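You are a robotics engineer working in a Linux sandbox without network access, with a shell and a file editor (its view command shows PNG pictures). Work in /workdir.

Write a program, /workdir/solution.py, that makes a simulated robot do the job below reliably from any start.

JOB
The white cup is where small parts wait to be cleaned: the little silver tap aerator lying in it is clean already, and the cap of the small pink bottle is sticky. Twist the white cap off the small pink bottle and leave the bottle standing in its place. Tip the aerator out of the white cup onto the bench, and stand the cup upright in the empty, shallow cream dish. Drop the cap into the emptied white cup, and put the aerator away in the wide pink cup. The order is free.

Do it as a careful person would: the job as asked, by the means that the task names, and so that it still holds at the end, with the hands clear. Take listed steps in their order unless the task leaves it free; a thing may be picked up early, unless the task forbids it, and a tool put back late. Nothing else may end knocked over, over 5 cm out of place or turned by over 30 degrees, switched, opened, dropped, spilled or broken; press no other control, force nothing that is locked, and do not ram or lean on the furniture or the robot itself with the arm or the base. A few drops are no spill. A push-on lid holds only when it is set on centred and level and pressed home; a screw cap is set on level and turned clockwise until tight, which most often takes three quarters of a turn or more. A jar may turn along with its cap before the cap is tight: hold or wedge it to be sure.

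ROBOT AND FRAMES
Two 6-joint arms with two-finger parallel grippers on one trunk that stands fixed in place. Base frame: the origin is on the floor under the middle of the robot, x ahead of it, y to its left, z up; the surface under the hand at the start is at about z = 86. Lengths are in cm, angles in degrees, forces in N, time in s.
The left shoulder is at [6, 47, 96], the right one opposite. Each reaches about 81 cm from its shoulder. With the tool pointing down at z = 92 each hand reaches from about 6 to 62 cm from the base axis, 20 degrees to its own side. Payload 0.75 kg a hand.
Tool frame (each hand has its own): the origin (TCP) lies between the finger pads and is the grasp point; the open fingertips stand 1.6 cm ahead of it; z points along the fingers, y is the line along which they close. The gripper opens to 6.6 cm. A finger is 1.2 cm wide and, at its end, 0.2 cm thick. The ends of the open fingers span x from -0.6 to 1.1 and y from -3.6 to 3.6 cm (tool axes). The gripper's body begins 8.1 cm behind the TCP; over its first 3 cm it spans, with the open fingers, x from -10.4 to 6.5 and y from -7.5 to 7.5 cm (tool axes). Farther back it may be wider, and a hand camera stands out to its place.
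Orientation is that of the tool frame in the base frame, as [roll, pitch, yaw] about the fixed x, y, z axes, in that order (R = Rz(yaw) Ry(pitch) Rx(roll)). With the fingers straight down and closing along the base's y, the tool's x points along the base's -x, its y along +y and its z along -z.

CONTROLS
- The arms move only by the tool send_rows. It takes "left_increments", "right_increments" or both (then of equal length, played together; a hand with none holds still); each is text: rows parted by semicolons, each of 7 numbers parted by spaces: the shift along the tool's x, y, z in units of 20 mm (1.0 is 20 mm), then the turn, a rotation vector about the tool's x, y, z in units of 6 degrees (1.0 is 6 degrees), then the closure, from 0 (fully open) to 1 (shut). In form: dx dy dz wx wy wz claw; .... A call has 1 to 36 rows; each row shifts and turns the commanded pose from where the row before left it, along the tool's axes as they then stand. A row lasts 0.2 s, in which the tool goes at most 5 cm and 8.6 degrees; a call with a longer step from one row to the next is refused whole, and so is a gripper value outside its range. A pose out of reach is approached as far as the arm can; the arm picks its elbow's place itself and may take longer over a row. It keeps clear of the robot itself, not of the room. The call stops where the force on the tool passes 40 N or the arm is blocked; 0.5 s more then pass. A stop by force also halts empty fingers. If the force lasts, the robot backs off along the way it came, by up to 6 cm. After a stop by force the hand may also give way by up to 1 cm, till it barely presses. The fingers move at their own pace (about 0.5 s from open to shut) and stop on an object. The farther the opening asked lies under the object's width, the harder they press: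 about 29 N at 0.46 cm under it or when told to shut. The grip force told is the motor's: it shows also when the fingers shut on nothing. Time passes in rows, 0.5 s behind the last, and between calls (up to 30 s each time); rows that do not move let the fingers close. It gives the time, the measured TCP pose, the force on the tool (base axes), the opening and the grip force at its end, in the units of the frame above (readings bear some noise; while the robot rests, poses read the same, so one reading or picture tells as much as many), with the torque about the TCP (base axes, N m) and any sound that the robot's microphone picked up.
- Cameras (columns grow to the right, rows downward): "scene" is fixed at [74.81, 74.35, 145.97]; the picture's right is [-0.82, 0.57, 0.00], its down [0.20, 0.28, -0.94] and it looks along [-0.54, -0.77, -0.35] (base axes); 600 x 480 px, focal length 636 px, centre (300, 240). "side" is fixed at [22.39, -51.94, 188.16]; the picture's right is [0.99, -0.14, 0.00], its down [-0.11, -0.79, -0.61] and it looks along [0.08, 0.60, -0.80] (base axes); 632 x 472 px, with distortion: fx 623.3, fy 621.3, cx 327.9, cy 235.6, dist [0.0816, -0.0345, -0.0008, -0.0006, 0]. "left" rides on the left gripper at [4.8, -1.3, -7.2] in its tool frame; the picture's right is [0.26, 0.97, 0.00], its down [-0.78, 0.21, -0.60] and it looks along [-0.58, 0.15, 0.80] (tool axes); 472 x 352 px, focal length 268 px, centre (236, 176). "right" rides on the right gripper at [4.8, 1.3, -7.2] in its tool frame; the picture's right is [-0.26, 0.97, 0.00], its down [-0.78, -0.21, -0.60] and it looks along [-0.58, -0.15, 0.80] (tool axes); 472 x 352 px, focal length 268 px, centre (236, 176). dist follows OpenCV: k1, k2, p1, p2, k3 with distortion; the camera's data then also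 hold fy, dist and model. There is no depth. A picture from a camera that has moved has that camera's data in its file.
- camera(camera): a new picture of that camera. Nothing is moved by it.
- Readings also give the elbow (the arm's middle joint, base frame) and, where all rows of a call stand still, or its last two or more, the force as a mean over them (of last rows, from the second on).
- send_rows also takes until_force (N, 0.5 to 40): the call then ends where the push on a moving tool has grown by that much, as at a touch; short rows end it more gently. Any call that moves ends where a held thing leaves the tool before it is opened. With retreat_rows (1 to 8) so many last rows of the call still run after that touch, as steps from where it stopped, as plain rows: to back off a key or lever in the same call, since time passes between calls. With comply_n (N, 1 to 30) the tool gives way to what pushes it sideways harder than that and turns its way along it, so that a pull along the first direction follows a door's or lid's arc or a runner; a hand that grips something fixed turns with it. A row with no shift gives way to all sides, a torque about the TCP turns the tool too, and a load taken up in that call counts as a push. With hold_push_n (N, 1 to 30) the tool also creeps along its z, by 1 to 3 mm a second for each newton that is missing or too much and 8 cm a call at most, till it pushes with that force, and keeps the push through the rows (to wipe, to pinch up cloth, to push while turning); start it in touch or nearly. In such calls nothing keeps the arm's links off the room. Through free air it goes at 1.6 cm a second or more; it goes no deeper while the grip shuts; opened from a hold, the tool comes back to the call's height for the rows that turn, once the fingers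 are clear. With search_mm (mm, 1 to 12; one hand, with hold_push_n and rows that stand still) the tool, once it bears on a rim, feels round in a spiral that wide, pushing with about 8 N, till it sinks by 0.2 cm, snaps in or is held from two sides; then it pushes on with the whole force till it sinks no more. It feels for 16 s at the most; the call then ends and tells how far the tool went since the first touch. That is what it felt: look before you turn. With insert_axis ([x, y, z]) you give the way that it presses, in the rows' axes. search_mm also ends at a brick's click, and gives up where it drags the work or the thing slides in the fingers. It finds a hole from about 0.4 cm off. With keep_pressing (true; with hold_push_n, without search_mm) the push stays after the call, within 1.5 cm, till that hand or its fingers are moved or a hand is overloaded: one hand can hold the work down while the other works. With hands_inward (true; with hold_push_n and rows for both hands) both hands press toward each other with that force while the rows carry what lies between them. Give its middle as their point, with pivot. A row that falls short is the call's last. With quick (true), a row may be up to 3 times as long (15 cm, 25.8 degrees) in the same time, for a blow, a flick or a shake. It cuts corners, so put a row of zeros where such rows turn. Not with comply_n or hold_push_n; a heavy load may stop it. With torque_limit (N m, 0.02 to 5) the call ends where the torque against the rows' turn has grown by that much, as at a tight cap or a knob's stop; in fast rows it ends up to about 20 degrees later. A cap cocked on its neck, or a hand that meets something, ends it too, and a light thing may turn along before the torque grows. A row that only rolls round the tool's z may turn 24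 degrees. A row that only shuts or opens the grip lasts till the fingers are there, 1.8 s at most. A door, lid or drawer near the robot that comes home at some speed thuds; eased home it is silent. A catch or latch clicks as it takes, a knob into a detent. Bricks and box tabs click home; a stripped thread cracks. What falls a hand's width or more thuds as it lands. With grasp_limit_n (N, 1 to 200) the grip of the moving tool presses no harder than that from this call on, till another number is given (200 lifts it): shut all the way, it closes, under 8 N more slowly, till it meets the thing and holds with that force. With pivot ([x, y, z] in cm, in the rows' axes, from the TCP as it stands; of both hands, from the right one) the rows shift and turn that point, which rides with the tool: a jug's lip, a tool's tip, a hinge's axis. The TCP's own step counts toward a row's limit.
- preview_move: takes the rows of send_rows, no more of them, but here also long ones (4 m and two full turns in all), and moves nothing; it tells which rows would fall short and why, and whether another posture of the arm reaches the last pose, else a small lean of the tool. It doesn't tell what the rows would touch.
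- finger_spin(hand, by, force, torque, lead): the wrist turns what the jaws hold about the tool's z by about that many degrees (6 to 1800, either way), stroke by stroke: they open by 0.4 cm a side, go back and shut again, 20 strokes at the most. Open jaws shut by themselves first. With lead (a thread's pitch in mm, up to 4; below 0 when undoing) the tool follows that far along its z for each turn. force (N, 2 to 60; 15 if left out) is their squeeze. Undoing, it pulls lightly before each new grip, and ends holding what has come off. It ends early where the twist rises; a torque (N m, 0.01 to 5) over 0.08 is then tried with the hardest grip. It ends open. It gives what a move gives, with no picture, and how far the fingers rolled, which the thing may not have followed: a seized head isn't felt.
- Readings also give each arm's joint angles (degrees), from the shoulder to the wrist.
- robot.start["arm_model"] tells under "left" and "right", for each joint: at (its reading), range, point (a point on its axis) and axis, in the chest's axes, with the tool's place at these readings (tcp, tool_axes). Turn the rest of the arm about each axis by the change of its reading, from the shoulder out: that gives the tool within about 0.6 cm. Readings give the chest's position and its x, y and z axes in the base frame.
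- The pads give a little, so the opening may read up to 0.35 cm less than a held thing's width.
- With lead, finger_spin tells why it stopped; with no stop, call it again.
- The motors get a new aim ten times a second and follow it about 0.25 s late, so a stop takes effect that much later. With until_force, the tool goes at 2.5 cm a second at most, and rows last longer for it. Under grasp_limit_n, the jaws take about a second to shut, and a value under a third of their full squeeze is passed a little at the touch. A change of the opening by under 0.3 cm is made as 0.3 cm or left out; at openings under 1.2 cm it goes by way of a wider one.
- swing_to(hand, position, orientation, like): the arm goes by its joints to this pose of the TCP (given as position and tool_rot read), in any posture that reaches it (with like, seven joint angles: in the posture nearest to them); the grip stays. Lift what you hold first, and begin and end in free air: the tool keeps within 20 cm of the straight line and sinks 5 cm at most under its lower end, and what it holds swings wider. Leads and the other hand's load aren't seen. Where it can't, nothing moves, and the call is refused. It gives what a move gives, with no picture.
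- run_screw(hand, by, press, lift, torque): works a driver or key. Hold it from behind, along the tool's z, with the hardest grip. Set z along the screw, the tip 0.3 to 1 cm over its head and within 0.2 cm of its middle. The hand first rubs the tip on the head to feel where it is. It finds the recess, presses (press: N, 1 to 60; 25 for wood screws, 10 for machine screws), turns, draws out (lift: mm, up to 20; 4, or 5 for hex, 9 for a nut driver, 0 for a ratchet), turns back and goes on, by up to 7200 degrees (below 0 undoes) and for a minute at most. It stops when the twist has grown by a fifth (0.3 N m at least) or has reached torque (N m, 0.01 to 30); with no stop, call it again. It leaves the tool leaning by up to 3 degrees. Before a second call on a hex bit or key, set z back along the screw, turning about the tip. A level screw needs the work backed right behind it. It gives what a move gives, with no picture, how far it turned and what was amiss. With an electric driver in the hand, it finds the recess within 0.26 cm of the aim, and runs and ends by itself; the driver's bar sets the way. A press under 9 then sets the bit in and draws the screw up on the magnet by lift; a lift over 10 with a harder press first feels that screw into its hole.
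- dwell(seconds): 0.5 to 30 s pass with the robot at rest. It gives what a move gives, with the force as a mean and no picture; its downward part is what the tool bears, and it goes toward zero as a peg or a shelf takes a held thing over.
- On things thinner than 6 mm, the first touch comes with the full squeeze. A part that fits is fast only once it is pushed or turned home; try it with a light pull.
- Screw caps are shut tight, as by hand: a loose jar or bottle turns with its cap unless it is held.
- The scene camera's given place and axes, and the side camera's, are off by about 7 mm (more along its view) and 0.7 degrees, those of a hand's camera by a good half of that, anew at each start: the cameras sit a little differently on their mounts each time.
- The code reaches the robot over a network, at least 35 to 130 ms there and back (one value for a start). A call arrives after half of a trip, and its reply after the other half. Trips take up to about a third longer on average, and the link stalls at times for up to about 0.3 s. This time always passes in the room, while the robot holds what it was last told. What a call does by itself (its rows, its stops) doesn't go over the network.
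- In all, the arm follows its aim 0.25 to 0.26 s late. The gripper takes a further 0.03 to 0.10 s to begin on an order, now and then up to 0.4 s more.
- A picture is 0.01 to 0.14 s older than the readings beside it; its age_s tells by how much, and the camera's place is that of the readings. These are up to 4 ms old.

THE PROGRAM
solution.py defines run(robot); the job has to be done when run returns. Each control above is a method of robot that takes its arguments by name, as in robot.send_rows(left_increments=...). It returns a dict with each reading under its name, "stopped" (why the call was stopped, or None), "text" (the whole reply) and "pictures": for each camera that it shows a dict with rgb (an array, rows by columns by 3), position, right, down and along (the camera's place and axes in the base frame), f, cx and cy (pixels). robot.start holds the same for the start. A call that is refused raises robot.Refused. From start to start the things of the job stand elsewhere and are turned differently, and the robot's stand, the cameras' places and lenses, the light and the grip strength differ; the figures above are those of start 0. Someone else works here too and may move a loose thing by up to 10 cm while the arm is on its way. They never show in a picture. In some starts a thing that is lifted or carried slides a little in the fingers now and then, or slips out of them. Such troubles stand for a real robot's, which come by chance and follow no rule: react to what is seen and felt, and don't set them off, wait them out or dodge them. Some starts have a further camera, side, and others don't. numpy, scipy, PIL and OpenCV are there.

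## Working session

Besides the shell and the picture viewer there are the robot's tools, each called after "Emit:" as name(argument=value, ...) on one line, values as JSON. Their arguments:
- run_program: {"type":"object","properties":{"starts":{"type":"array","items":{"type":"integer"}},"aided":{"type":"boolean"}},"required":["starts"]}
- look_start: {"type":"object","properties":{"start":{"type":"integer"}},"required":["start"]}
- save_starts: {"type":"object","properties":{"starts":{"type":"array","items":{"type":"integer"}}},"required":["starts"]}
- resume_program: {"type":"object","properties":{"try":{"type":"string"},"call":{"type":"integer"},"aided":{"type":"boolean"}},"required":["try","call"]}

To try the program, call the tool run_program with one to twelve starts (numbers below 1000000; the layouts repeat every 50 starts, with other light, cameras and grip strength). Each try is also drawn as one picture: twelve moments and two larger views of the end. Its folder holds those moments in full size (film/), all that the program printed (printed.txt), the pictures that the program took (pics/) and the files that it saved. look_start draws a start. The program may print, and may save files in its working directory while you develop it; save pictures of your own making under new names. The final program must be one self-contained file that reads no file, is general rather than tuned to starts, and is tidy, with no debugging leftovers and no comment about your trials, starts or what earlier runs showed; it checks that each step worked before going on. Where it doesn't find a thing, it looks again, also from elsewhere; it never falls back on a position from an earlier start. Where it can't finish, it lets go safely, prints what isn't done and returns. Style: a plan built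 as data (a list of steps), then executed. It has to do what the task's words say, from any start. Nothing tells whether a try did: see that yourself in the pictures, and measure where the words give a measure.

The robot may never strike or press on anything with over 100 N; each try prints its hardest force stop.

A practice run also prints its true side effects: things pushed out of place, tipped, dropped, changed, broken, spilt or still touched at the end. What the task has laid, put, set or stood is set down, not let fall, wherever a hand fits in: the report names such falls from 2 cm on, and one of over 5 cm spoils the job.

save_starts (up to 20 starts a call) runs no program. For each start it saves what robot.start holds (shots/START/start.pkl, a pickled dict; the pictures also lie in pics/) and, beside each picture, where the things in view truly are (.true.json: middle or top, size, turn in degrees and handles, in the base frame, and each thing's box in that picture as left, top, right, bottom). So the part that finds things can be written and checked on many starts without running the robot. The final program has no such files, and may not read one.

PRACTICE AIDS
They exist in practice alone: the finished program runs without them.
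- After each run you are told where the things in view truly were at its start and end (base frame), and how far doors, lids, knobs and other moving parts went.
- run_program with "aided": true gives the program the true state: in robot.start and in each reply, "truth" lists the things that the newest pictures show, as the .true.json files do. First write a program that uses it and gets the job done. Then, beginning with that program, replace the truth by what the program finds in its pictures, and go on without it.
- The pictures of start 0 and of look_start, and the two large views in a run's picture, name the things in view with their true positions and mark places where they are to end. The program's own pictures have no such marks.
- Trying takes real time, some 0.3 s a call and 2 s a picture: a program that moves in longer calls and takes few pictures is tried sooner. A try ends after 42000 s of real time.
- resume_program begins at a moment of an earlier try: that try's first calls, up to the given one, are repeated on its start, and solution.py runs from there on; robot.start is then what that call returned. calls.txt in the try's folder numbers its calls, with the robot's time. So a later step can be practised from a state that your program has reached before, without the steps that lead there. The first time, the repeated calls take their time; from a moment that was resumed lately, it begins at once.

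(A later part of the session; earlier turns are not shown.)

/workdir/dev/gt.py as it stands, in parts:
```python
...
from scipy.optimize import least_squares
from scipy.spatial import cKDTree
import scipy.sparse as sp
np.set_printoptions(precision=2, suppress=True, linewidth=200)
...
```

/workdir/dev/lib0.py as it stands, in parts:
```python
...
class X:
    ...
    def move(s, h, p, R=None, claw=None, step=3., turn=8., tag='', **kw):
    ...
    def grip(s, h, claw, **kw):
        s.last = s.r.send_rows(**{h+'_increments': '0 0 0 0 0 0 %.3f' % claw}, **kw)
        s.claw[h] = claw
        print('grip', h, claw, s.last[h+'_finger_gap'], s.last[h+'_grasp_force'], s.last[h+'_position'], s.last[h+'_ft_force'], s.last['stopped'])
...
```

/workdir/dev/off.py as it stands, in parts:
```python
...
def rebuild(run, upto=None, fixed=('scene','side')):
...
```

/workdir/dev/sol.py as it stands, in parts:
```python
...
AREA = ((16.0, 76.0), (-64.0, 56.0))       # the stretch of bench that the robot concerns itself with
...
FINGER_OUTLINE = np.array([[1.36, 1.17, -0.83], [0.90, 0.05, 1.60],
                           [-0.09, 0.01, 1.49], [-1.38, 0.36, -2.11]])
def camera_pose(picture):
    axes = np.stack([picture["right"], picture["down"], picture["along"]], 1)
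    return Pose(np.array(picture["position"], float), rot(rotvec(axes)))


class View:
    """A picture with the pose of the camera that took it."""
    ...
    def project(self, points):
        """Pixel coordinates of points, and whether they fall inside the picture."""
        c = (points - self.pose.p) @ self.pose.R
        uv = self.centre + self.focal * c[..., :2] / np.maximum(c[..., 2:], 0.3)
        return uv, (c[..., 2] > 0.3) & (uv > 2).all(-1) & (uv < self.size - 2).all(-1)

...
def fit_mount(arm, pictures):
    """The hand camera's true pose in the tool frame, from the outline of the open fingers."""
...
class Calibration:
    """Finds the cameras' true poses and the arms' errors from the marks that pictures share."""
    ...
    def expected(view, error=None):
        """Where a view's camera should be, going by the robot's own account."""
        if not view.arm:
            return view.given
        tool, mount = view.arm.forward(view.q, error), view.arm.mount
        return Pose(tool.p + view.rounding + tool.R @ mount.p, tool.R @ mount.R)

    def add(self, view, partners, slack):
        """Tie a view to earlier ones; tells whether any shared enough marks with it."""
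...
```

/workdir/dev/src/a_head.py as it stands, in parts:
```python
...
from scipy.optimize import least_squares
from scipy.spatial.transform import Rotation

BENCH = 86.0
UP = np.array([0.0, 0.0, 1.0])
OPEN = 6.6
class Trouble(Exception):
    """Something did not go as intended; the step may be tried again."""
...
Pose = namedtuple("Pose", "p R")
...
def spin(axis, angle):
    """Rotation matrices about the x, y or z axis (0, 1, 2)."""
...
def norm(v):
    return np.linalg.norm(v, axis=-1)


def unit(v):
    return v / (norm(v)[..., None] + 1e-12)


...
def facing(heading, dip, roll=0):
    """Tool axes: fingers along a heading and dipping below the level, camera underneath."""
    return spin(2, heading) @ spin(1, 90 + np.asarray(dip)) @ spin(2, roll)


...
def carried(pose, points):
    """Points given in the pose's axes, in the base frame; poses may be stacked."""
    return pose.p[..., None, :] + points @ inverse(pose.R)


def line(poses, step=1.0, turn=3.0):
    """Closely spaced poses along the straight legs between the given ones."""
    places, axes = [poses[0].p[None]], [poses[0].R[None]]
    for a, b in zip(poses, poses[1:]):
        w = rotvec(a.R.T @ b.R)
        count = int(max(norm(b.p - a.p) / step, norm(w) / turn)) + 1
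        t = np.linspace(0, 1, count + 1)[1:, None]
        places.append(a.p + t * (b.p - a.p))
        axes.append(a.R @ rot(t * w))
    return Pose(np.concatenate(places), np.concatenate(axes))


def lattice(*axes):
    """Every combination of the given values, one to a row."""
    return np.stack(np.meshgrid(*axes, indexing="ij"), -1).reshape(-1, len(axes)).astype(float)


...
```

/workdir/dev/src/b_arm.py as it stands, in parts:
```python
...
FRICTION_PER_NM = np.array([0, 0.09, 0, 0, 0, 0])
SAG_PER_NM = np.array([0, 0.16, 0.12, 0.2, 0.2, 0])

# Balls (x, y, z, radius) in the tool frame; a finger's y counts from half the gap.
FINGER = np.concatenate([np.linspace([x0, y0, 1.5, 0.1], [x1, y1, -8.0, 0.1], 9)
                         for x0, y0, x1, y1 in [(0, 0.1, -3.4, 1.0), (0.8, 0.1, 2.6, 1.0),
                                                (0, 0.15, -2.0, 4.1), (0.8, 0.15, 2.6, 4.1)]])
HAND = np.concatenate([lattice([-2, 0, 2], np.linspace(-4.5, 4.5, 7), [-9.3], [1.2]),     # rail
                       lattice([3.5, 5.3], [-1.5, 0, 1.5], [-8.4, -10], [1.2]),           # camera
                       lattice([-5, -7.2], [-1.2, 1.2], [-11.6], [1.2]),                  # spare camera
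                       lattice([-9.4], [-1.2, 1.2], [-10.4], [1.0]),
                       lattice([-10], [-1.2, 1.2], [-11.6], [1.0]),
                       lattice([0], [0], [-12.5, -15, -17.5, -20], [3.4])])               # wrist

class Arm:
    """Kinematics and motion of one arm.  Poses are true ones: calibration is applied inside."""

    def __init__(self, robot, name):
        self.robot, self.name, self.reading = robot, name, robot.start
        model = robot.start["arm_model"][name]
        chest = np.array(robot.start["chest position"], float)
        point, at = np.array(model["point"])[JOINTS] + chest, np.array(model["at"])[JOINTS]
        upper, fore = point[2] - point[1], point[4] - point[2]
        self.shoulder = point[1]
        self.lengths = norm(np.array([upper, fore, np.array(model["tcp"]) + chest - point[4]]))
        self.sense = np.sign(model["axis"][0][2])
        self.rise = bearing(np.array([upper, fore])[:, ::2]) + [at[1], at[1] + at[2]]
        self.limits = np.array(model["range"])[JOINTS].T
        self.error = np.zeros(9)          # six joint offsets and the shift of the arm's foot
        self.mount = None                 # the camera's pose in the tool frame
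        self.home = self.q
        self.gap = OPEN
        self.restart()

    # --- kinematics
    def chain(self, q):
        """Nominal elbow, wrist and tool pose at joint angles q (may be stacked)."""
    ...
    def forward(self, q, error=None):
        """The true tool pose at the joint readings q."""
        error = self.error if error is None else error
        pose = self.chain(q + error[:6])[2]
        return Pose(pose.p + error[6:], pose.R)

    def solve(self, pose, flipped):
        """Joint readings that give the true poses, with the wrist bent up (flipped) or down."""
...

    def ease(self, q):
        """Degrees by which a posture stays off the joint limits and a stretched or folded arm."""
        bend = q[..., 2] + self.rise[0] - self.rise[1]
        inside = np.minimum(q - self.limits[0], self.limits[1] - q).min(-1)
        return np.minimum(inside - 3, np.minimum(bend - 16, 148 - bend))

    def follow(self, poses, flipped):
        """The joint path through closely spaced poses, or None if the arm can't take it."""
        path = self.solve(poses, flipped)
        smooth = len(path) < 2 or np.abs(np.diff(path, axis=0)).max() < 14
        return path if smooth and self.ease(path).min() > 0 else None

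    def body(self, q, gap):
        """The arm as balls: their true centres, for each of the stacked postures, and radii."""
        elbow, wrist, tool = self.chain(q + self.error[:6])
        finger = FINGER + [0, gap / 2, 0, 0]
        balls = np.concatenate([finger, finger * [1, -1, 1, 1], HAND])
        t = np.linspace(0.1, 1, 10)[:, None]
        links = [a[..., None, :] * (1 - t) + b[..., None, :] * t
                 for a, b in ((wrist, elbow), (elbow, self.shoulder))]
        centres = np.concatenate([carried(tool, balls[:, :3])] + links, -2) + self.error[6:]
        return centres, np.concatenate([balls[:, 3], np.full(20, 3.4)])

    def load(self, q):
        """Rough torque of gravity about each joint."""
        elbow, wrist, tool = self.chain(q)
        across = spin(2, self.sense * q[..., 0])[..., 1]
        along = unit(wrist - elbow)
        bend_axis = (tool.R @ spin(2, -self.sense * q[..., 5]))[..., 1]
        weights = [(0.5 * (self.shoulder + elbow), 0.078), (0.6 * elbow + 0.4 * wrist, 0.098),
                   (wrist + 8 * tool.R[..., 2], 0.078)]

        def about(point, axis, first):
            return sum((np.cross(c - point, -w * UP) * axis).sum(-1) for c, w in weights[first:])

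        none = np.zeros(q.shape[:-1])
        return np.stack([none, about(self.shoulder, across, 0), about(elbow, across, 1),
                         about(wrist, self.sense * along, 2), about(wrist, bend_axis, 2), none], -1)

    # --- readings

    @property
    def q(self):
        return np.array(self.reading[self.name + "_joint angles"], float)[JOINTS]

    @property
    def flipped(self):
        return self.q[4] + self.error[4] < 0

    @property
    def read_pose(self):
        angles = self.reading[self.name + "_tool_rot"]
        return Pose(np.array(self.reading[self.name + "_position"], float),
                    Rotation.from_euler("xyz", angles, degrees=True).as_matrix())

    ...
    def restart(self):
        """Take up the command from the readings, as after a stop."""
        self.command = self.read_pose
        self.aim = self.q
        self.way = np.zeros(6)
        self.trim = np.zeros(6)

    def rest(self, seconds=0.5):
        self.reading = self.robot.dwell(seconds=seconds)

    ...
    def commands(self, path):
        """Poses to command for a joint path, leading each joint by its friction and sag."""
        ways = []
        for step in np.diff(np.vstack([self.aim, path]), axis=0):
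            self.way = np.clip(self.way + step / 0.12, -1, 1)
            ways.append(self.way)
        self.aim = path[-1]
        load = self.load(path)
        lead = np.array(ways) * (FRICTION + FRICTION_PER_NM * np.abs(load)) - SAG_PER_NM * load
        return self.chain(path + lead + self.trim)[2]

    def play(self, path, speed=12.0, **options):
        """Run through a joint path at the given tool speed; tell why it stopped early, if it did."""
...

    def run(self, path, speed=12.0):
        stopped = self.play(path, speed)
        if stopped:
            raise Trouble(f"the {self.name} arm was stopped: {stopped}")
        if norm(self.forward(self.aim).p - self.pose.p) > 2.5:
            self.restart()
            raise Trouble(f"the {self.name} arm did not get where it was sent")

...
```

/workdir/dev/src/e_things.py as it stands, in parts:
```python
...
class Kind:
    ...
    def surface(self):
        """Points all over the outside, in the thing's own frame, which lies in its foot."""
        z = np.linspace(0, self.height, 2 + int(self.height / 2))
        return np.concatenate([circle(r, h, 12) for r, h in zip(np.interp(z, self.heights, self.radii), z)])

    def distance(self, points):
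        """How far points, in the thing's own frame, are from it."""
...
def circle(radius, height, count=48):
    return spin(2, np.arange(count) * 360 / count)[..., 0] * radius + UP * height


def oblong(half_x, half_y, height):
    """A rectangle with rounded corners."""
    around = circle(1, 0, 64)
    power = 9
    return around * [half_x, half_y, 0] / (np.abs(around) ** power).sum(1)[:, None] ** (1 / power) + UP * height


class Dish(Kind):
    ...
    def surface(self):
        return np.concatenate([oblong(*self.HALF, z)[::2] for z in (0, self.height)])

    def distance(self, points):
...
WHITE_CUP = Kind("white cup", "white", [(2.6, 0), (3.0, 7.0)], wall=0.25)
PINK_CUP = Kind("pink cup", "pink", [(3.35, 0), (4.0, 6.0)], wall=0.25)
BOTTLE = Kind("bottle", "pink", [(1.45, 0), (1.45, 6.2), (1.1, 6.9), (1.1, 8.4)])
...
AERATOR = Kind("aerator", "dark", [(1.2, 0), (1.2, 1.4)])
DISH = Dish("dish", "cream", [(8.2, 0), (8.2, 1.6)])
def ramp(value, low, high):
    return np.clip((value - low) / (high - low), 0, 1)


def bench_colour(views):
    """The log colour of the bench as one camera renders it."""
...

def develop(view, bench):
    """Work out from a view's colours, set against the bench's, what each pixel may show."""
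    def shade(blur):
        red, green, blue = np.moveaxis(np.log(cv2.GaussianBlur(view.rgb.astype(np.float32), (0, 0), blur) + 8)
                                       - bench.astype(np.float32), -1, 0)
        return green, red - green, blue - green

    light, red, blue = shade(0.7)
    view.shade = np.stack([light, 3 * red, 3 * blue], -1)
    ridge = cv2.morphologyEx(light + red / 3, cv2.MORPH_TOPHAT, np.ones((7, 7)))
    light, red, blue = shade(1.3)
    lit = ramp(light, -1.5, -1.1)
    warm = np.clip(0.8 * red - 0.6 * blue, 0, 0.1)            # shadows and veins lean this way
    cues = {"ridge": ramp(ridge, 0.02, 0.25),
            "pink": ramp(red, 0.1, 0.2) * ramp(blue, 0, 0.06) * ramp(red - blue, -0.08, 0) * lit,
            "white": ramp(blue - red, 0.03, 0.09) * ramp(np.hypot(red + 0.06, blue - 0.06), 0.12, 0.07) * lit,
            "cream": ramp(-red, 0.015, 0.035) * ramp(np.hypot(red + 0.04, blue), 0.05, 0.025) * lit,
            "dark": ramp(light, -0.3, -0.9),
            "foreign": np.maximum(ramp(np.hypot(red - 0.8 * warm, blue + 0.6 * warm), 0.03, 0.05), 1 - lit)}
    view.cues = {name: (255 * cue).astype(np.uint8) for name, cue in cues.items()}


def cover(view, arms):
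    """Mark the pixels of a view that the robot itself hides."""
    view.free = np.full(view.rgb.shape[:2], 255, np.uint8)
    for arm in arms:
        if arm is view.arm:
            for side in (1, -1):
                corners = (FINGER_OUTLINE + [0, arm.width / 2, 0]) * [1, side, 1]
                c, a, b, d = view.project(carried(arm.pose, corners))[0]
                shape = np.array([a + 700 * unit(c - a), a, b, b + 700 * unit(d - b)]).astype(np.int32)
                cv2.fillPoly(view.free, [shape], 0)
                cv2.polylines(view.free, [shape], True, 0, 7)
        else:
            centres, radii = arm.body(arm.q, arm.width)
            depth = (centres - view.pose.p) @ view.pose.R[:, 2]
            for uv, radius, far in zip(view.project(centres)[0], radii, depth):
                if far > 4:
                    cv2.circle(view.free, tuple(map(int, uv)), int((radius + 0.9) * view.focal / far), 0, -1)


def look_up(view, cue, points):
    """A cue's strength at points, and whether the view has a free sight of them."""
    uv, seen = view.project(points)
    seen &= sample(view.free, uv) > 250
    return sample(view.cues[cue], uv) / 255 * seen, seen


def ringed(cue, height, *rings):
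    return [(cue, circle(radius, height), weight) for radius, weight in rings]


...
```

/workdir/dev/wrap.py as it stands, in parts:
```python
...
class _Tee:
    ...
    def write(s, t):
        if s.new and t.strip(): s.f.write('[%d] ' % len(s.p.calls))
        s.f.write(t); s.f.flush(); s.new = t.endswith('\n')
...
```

```bash
cd /workdir/dev
python3 - <<'EOF'
s=open('src/b_arm.py').read()
s=s.replace("def load(self, q):","def weight(self, q):").replace("load = self.load(path)","load = self.weight(path)")
s=s.replace('''        self.gap = OPEN
        self.restart()
''','''        self.gap = OPEN                   # the opening that is asked for
        self.held = None                  # what the fingers hold
        self.grip = None                  # its pose in the tool frame
        self.restart()
''')
s=s.replace('''        """The arm as balls: their true centres, for each of the stacked postures, and radii."""
        elbow, wrist, tool = self.chain(q + self.error[:6])
        finger = FINGER + [0, gap / 2, 0, 0]
        balls = np.concatenate([finger, finger * [1, -1, 1, 1], HAND])
''','''        """The arm and its load as balls: their true centres in each posture, and their radii."""
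        elbow, wrist, tool = self.chain(q + self.error[:6])
        finger = FINGER + [0, gap / 2, 0, 0]
        load = carried(self.grip, self.held.surface()) if self.held else np.zeros((0, 3))
        balls = np.concatenate([np.pad(load, ((0, 0), (0, 1))), finger, finger * [1, -1, 1, 1], HAND])
''')
s=s.replace('''        return np.minimum(inside - 3, np.minimum(bend - 16, 148 - bend))
''','''        return np.min([inside - 3, bend - 16, 148 - bend, np.abs(q[..., 4]) - STRAIGHT], 0)
''').replace('''        """Degrees by which a posture stays off the joint limits and a stretched or folded arm."""''','''        """Degrees by which a posture keeps off limits, a stretched or folded arm and a straight wrist."""''')
s=s.replace('''SAG_PER_NM = np.array([0, 0.16, 0.12, 0.2, 0.2, 0])
''','''SAG_PER_NM = np.array([0, 0.16, 0.12, 0.2, 0.2, 0])
STRAIGHT = 10.0                                               # a wrist bent less than this is hard to steer
''')
s=s.replace('''    def run(self, path, speed=12.0):
        stopped = self.play(path, speed)
''','''    def swing(self, q):
        """Go to a nearby posture by the joints alone, which also passes a straight wrist."""
        pose = Pose(*(part[0] for part in self.commands(q[None])))
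        self.reading = self.robot.swing_to(
            hand=self.name, position=pose.p.tolist(), like=np.insert(q, 2, 0).tolist(),
            orientation=Rotation.from_matrix(pose.R).as_euler("xyz", degrees=True).tolist())
        self.command = pose
        if self.reading["stopped"]:
            self.restart()
        return self.reading["stopped"]

    def run(self, path, speed=12.0):
        """Run through a joint path to its end."""
        straight = np.flatnonzero(np.abs(path[:, 4]) < STRAIGHT)
        if len(straight):
            before, after = path[:straight[0]], path[straight[-1] + 1:]
            stopped = ((len(before) and self.play(before, speed)) or self.swing(after[0])
                       or self.play(after, speed))
        else:
            stopped = self.play(path, speed)
''')
open('src/b_arm.py','w').write(s)

s=open('src/a_head.py').read()
s=s.replace('''def line(poses''','''def joined(a, b):
    """The pose b, given in the axes of a, in the base frame."""
    return Pose(a.p + (a.R @ b.p[..., None])[..., 0], a.R @ b.R)


def reverse(pose):
    return Pose(-pose.p @ pose.R, pose.R.T)


def line(poses''')
s=s.replace("from scipy.spatial.transform","from scipy.spatial import cKDTree\nfrom scipy.spatial.transform")
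open('src/a_head.py','w').write(s)

s=open('src/e_things.py').read()
i=s.index('def ringed(')
s=s[:i]+'''def rings(height, *signs):
    return [(cue, circle(radius, height), weight) for cue, radius, weight in signs]


# What shows of a thing: a cue that is there ("no": isn't), the points where, and a weight.
SIGNS = {
    WHITE_CUP: rings(7.0, ("ridge", 2.88, 0.9), ("no ridge", 2.3, 0.3), ("no ridge", 3.5, 0.3), ("white", 2.5, 0.4)),
    PINK_CUP: rings(6.0, ("ridge", 3.88, 0.5), ("no ridge", 3.3, 0.25), ("no ridge", 4.5, 0.25),
                    ("pink", 3.5, 0.5), ("pink", 2.0, 0.3), ("no pink", 4.8, 0.3)),
    BOTTLE: (rings(6.2, ("pink", 1.1, 0.9), ("no pink", 2.3, 0.8)) + rings(4.5, ("pink", 1.0, 0.4), ("no pink", 2.6, 0.4))
             + rings(8.4, ("white", 0.6, 0.3), ("no pink", 0.9, 0.3))),
    DISH: [("ridge", oblong(6.86, 4.86, 1.6), 0.7), ("no ridge", oblong(7.6, 5.6, 1.6), 0.4),
           ("cream", oblong(5.8, 3.8, 1.6), 0.5), ("cream", oblong(3.0, 1.5, 1.6), 0.2),
           ("no cream", oblong(8.5, 6.5, 1.6), 0.3)],
    AERATOR: rings(0.9, ("dark", 0.8, 1.0), ("no dark", 2.2, 0.6)),
}


def search(views, signs, area, turns=(0,), floor=BENCH, step=0.2):
    """The pose within an area at which the views show the signs best, and how well.

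    The score is 0 for bare bench, 1 if every sign shows, and is lowered by what is hidden."""
    signs = [(cue, points[np.abs(points[:, 2] - z) < 0.05], weight / len(points), z)
             for cue, points, weight in signs for z in np.unique(points[:, 2].round(1))]
    border = int(max(norm(points[:, :2]).max() for _, points, _, _ in signs) / step) + 2
    xs, ys = (np.arange(low - border * step, high + border * step, step) for low, high in area)
    layers = {}
    for cue, z in {(cue.removeprefix("no "), z) for cue, _, _, z in signs}:
        plane = np.stack(np.broadcast_arrays(xs[:, None], ys, floor + z), -1)
        total, count = np.zeros((2,) + plane.shape[:2], np.float32)
        for view in views:
            strength, seen = look_up(view, cue, plane)
            steep = ramp(unit(view.pose.p - plane)[..., 2], 0.2, 0.45)
            total += strength * steep
            count += seen * steep
        layers[cue, z] = total / np.maximum(count, 1)
        layers["no " + cue, z] = (count - total) / np.maximum(count, 1) - 1
    full = sum(weight * len(points) for cue, points, weight, _ in signs if not cue.startswith("no "))
    best = None, -np.inf
    for turn in turns:
        score = 0
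        for cue, points, weight, z in signs:
            kernel = np.zeros((2 * border + 1,) * 2, np.float32)
            cells = np.round(points @ spin(2, turn).T / step).astype(int) + border
            np.add.at(kernel, (cells[:, 0], cells[:, 1]), weight / full)
            score = score + cv2.filter2D(layers[cue, z], -1, kernel)[border:-border, border:-border]
        i, j = np.unravel_index(score.argmax(), score.shape)
        if score[i, j] > best[1]:
            best = Pose(np.array([xs[i + border], ys[j + border], floor]), spin(2, turn)), score[i, j]
    return best


def around(point, reach):
    return [(c - reach, c + reach) for c in point[:2]]

'''
s=s.replace('''    view.shade = np.stack([light, 3 * red, 3 * blue], -1)
''','')
s=s.replace('''    view.free = np.full(view.rgb.shape[:2], 255, np.uint8)
''','''    view.free = cv2.erode(255 * view.rgb.any(-1).astype(np.uint8), np.ones((7, 7)))
''')
open('src/e_things.py','w').write(s)
EOF
cat > src/f_bench.py <<'EOF'
# ----------------------------------------------------------------------------- room on the bench

CELL = 0.6
Move = namedtuple("Move", "score path room tag")


def clutter_heights(views, edge, things):
    """How high the other things on the bench stand: space is filled where no view sees bench."""
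    def filled(points):
        total, count = np.sum([look_up(view, "foreign", points) for view in views], 0)
        return total > 0.8 * count

    xs, ys = (np.arange(low, high, CELL) for low, high in AREA)
    plane = lattice(xs, ys, [BENCH]).reshape(len(xs), len(ys), 3)
    foot = filled(plane + 0.5 * UP) & (plane[..., 0] > edge + 1)
    for kind, pose in things.items():
        foot &= np.min([kind.distance((plane + z * UP - pose.p) @ pose.R) for z in (0.3, kind.height)], 0) > 1.5
    foot = ndimage.binary_opening(foot, np.ones((2, 2)))
    columns = ndimage.binary_dilation(foot)
    heights = np.arange(1, 45) * CELL
    solid = np.zeros(foot.shape + heights.shape, bool)
    solid[columns] = filled(plane[columns][:, None] + heights[:, None] * UP)
    solid[foot, :2] = True
    for k in range(2, len(heights)):
        solid[..., k] &= ndimage.binary_dilation(solid[..., k - 2:k].any(-1), np.ones((3, 3)))
    return (solid * heights).max(-1)


class Bench:
    """Where things are, and which moves of the arms keep clear of them and of each other."""

    def __init__(self, arms, heights, edge, things):
        self.arms, self.edge, self.things = arms, edge, things
        empty = np.arange(70) * CELL > heights[..., None] - 0.01
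        self.field = (ndimage.distance_transform_edt(empty) - 0.5).astype(np.float32) * CELL

    def to_clutter(self, points):
        cells = (points - [AREA[0][0], AREA[1][0], BENCH]) / CELL
        return ndimage.map_coordinates(self.field, np.moveaxis(cells, -1, 0), order=1, mode="nearest")

    def to_thing(self, kind, points):
        pose = self.things[kind]
        return kind.distance((points - pose.p) @ pose.R)

    def free_around(self, spots, skip=()):
        """How far the bench is bare around spots on it."""
        low = spots * [1, 1, 0] + (BENCH + 0.6) * UP
        return np.min([self.to_clutter(low), low[..., 0] - self.edge]
                      + [np.maximum(self.to_thing(kind, low), 0) for kind in self.things if kind not in skip], 0)

    def room(self, arm, path, gap=None, near=(), partner=None):
        """An arm's clearance in each posture.  Fingers and load may come to the bench and to what is near."""
        centres, radii = arm.body(path, arm.width if gap is None else gap)
        tips = np.arange(len(radii)) < len(radii) - len(HAND) - 20
        room = np.minimum(self.to_clutter(centres), centres[..., 2] - BENCH + 0.3 + 1.2 * tips)
        for kind in self.things:
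            room = np.minimum(room, self.to_thing(kind, centres) + 9 * tips * (kind in near))
        other = self.arms[arm is self.arms[0]]
        balls, sizes = other.body(*(partner or (other.q, other.width)))
        if (centres.reshape(-1, 3).max(0) > balls.min(0) - 9).all() and (centres.reshape(-1, 3).min(0) < balls.max(0) + 9).all():
            for size in np.unique(sizes):
                room = np.minimum(room, cKDTree(balls[sizes == size]).query(centres, distance_upper_bound=12)[0] - size)
        return (room - radii).min(-1)

    def rank(self, arm, options, least=0.6, plenty=2.5, **how):
        """The moves that an arm can make, best first.  An option is (poses, flipped, cost, tag)."""
        moves = []
        for poses, flipped, cost, tag in options:
            path = arm.follow(poses, flipped)
            if path is not None:
                room = self.room(arm, path, **how)
                if room.min() >= least:
                    score = (min(room.min(), plenty) + 0.3 * np.minimum(room, plenty).mean()
                             + 0.04 * min(arm.ease(path).min(), 20) - cost)
                    moves.append(Move(score, path, room.min(), tag))
        return sorted(moves, key=lambda move: -move.score)

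    def route(self, arm, goal, start=None, **how):
        """A joint path to a posture that keeps clear all the way, or None.  A held cup stays upright."""
        start = arm.aim if start is None else start
        level = arm.held is WHITE_CUP

        def leg(a, b):
            if level:
                return arm.follow(line([arm.forward(a), arm.forward(b)], 1.5, 4), arm.is_flipped(a))
            return np.linspace(a, b, 2 + int(np.abs(b - a).max() / 2.5))

        def above(q, height, pull):
            pose = arm.forward(q)
            rise = max(BENCH + height - pose.p[2], 0)
            back = unit((arm.shoulder - pose.p) * [1, 1, 0])
            up = arm.solve(Pose(pose.p + rise * (UP + pull * back), pose.R), arm.is_flipped(q))
            return up if arm.ease(up) > 0 else None

        ends = self.room(arm, np.array([start, goal]), **how)
        best, shortfall = None, 0.5
        for via, height, pull in itertools.product(([], [arm.home]), (0, 7, 10, 14, 19, 24, 30), (0, 0.6, -0.5)):
            stops = [start, above(start, height, pull), *via, above(goal, height, pull), goal]
            if (level and via) or (pull and not height) or any(stop is None for stop in stops):
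                continue
            legs = [leg(a, b) for a, b in zip(stops, stops[1:])]
            if any(part is None for part in legs):
                continue
            path = np.concatenate(legs)
            if np.abs(path[-1] - goal).max() > 1:
                continue
            along = np.concatenate([[0], np.cumsum(norm(np.diff(arm.forward(path).p, axis=0)))])
            wanted = np.minimum(np.minimum(ends[0] + 0.2 * along, ends[1] + 0.2 * (along[-1] - along)) - 0.2,
                                1.6 if level else 2.5)
            lack = (wanted - self.room(arm, path, **how)).max()
            if lack <= 0:
                return path
            if lack < shortfall:
                best, shortfall = path, lack
        return best

EOF
python3 - <<'EOF'
s=open('/workdir/dev/src/b_arm.py').read()
s=s.replace('''    @property
    def flipped(self):
        return self.q[4] + self.error[4] < 0

''','')
s=s.replace('''    def ease(self, q):''','''    def is_flipped(self, q):
        return q[4] + self.error[4] < 0

    def ease(self, q):''')
open('/workdir/dev/src/b_arm.py','w').write(s)
s=open('/workdir/dev/src/e_things.py').read()
s=s.replace('''    view.cues = {name: (255 * cue).astype(np.uint8) for name, cue in cues.items()}
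''','''    cues["foreign"] = cv2.dilate(cues["foreign"], np.ones((5, 5)))
    view.cues = {name: (255 * cue).astype(np.uint8) for name, cue in cues.items()}
''')
open('/workdir/dev/src/e_things.py','w').write(s)
EOF
cat > src/g_eyes.py <<'EOF'
# ----------------------------------------------------------------------------- looking

# Where each hand goes to photograph the bench: x, y to its own side, z, heading inward, dip, roll.
SURVEY = [(22, 27, 114, 5, 88, 0), (30, 9, 115, 65, 88, 0), (24, 36, 113, 85, 65, 0), (44, 36, 117, 85, 80, 0),
          (52, 20, 116, 30, 35, -150), (36, 20, 124, 40, 60, -165), (52, 35, 118, 10, 68, 110),
          (47, 12, 121, 40, 55, 165)]


def survey_postures(arm):
    side = np.sign(arm.shoulder[1])
    return [arm.solve(Pose(np.array([x, side * y, z]), facing(-side * heading, dip, -side * roll)), False)
            for x, y, z, heading, dip, roll in SURVEY]


class Eyes:
    """The cameras.  Setting them up surveys the bench and calibrates the arms."""

    def __init__(self, robot, arms):
        self.robot, self.arms = robot, arms
        self.fixed = {}                  # the poses of the fixed cameras that could be tied in
        self.colours = {}                # how each camera renders the bench
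        self.lenses = {}                 # an earlier view of each camera
        shots = []
        for arm in arms:
            for k, q in enumerate(survey_postures(arm)):
                if k == 0:
                    arm.swing(q)
                else:
                    arm.run(np.linspace(arm.aim, q, 20), 20)
                arm.rest()
                picture = self.picture(arm.name)
                shots.append((arm.name, picture, View(picture, None, arm), self.stances()))
            arm.mount = fit_mount(arm, [picture for name, picture, _, _ in shots if name == arm.name])
            arm.run(np.linspace(arm.aim, arm.home, 20), 20)
        arms[-1].rest()
        for name in sorted({"scene", "side"} & set(robot.start["pictures"])):
            picture = self.picture(name)
            shots.append((name, picture, View(picture, camera_pose(picture)), self.stances()))
        calibration = Calibration(arms)
        for _, _, view, _ in shots:
            view.given = view.pose
            view.pose = calibration.expected(view)
            calibration.add(view, list(calibration.views), 6)
        calibration.solve([20, 10, 5, 3, 2, 1, 1, 1])
        self.edge = np.percentile(calibration.spots[:, 0], 1)
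        self.survey = []
        for (name, _, view, stances), support in zip(shots, calibration.support):
            if name not in self.colours:
                self.colours[name] = bench_colour([shot[2] for shot in shots if shot[0] == name])
            if view.arm or (support > 60 and self.colours[name] is not None):
                self.survey.append(develop(view, self.colours[name], stances))
                self.lenses[name] = view
                if not view.arm:
                    self.fixed[name] = view.pose

    def picture(self, name):
        return self.robot.camera(camera=name)["pictures"][name]

    def stances(self):
        return [(arm, arm.q, arm.width) for arm in self.arms]

    def shoot(self, name):
        arm = next((arm for arm in self.arms if arm.name == name), None)
        view = View(self.picture(name), self.fixed.get(name), arm)
        if arm:
            view.pose = Calibration.expected(view)
        return develop(view, self.colours[name], self.stances())

EOF
python3 - <<'EOF'
s=open('/workdir/dev/src/e_things.py').read()
i=s.index('def cover('); j=s.index('def look_up(')
s=s[:i]+'''def uncovered(view, stances):
    """The pixels of a view that the robot itself doesn't hide.  A stance is (arm, posture, gap)."""
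    free = cv2.erode(255 * view.rgb.any(-1).astype(np.uint8), np.ones((7, 7)))
    for arm, q, gap in stances:
        if arm is view.arm:
            for side in (1, -1):
                corners = (FINGER_OUTLINE + [0, gap / 2, 0]) * [1, side, 1]
                c, a, b, d = view.project(carried(joined(view.pose, reverse(arm.mount)), corners))[0]
                shape = np.array([a + 700 * unit(c - a), a, b, b + 700 * unit(d - b)]).astype(np.int32)
                cv2.fillPoly(free, [shape], 0)
                cv2.polylines(free, [shape], True, 0, 7)
        else:
            centres, radii = arm.body(q, gap)
            depth = (centres - view.pose.p) @ view.pose.R[:, 2]
            for uv, radius, far in zip(view.project(centres)[0], radii, depth):
                if far > 4:
                    cv2.circle(free, tuple(map(int, uv)), int((radius + 0.7) * view.focal / far), 0, -1)
    return free


'''+s[j:]
s=s.replace("def develop(view, bench):","def develop(view, bench, stances):")
s=s.replace('''for name, cue in cues.items()}
''','''for name, cue in cues.items()}
    view.free = uncovered(view, stances)
    return view
''')
open('/workdir/dev/src/e_things.py','w').write(s)
s=open('/workdir/dev/src/b_arm.py').read()
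s=s.replace('''        self.robot, self.name, self.reading = robot, name, robot.start
''','''        self.robot, self.name = robot, name
''').replace('''    @property
    def q(self):''','''    @property
    def reading(self):
        return self.robot.reading

    @property
    def q(self):''').replace("self.reading = self.robot.","self.robot.")
s=s.replace('''class Arm:
''','''class Link:
    """The robot, keeping its latest readings."""

    def __init__(self, robot):
        self.robot, self.start, self.reading = robot, robot.start, robot.start

    def __getattr__(self, control):
        def call(**arguments):
            try:
                reply = getattr(self.robot, control)(**arguments)
            except self.robot.Refused as refusal:
                raise Trouble(f"{control} was refused: {refusal}") from None
            if "left_position" in reply:
                self.reading = reply
            return reply
        return call


class Arm:
''')
open('/workdir/dev/src/b_arm.py','w').write(s)
EOF
grep -n "self.robot" src/b_arm.py; python3 --version
```

```text
25:        self.robot, self.start, self.reading = robot, robot.start, robot.start
30:                reply = getattr(self.robot, control)(**arguments)
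31:            except self.robot.Refused as refusal:
43:        self.robot, self.name = robot, name
145:        return self.robot.reading
181:        self.robot.dwell(seconds=seconds)
213:            self.robot.send_rows(**{self.name + "_increments": "; ".join(part)}, **options)
223:        self.robot.swing_to(
261:        self.robot.send_rows(**{self.name + "_increments": row}, **options)
Python 3.13.15
```

```bash
cd /workdir/dev; cat > t9.py <<'EOF'
from off import *
PAD=np.array([.3,0,.3])
for d,h in ((20,4.4),(25,4.0),(25,3.6),(30,3.2)):
    R=facing(0,d); g=Pose(UP*h-R@PAD,R); grip=reverse(g)
    f=FINGER+[0,2.85,0,0]; balls=np.concatenate([f,f*[1,-1,1,1],HAND])
    print('dip',d,'h',h,'clear at grasp',(carried(g,balls[:,:3])[:,2]-balls[:,3]).min().round(2))
    for d2 in (15,20,25,30,35):
        o=''
        for r in (90,110,120,130,140,150,165,180):
            R=facing(0,d2,r); low=((balls[:,:3]@R.T)[:,2]-balls[:,3]).min(); cup=(carried(grip,WHITE_CUP.surface())@R.T)[:,2].min()
            o+='  %3d/%.1f'%(np.degrees(np.arccos((R@grip.R)[2,2])),cup-low+.8)
        print('  ',d2,o)
EOF
python3 t9.py
```

```text
dip 20 h 4.4 clear at grasp 1.48
   15    84/2.6  102/2.4  111/1.9  119/2.1  127/3.2  134/4.0  142/4.7  145/4.8
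   20    83/1.5  100/1.5  108/1.1  116/1.0  124/2.0  130/2.7  137/3.5  140/3.5
   25    81/0.9   98/0.7  106/0.3  113/0.0  120/0.9  126/1.5  132/2.1  135/2.1
   30    80/0.8   96/0.8  103/0.4  110/0.0  116/-0.3  122/0.3  127/0.9  130/0.9
   35    78/0.6   93/0.9  100/0.5  107/0.0  113/-0.4  118/-0.8  123/-0.3  125/-0.3
dip 25 h 4.0 clear at grasp 1.95
   15    83/2.5  100/2.3  109/1.9  116/2.0  124/3.0  130/3.7  137/4.4  140/4.4
   20    81/1.5   98/1.5  106/1.1  113/0.9  120/1.8  126/2.5  132/3.2  135/3.2
   25    79/0.9   95/0.8  103/0.3  110/-0.0  116/0.7  122/1.3  127/1.9  130/1.9
   30    77/0.7   93/0.9  100/0.4  107/-0.0  112/-0.4  117/0.2  123/0.8  125/0.7
   35    75/0.6   90/1.0   97/0.6  103/0.1  109/-0.5  113/-0.9  118/-0.4  119/-0.5
dip 25 h 3.6 clear at grasp 1.55
   15    83/2.6  100/2.3  109/1.7  116/1.8  124/2.7  130/3.5  137/4.1  140/4.1
   20    81/1.6   98/1.5  106/1.0  113/0.8  120/1.6  126/2.3  132/2.9  135/2.9
   25    79/0.9   95/0.7  103/0.2  110/-0.2  116/0.5  122/1.1  127/1.7  130/1.6
   30    77/0.8   93/0.9  100/0.4  107/-0.1  112/-0.5  117/0.0  123/0.5  125/0.4
   35    75/0.7   90/1.0   97/0.5  103/-0.0  109/-0.6  113/-1.1  118/-0.6  119/-0.7
dip 30 h 3.2 clear at grasp 2.02
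   15    82/2.5   99/2.3  106/1.7  114/1.7  120/2.6  126/3.3  132/3.9  135/3.9
   20    80/1.5   96/1.6  103/1.0  110/0.8  116/1.5  122/2.1  127/2.7  130/2.7
   25    77/0.9   93/0.8  100/0.3  107/-0.1  112/0.5  117/1.0  123/1.6  125/1.5
   30    75/0.8   90/1.0   97/0.5  103/-0.1  108/-0.5  113/-0.0  118/0.5  120/0.4
   35    73/0.6   87/1.2   93/0.7   99/0.1  104/-0.5  109/-1.0  113/-0.6  115/-0.7
```

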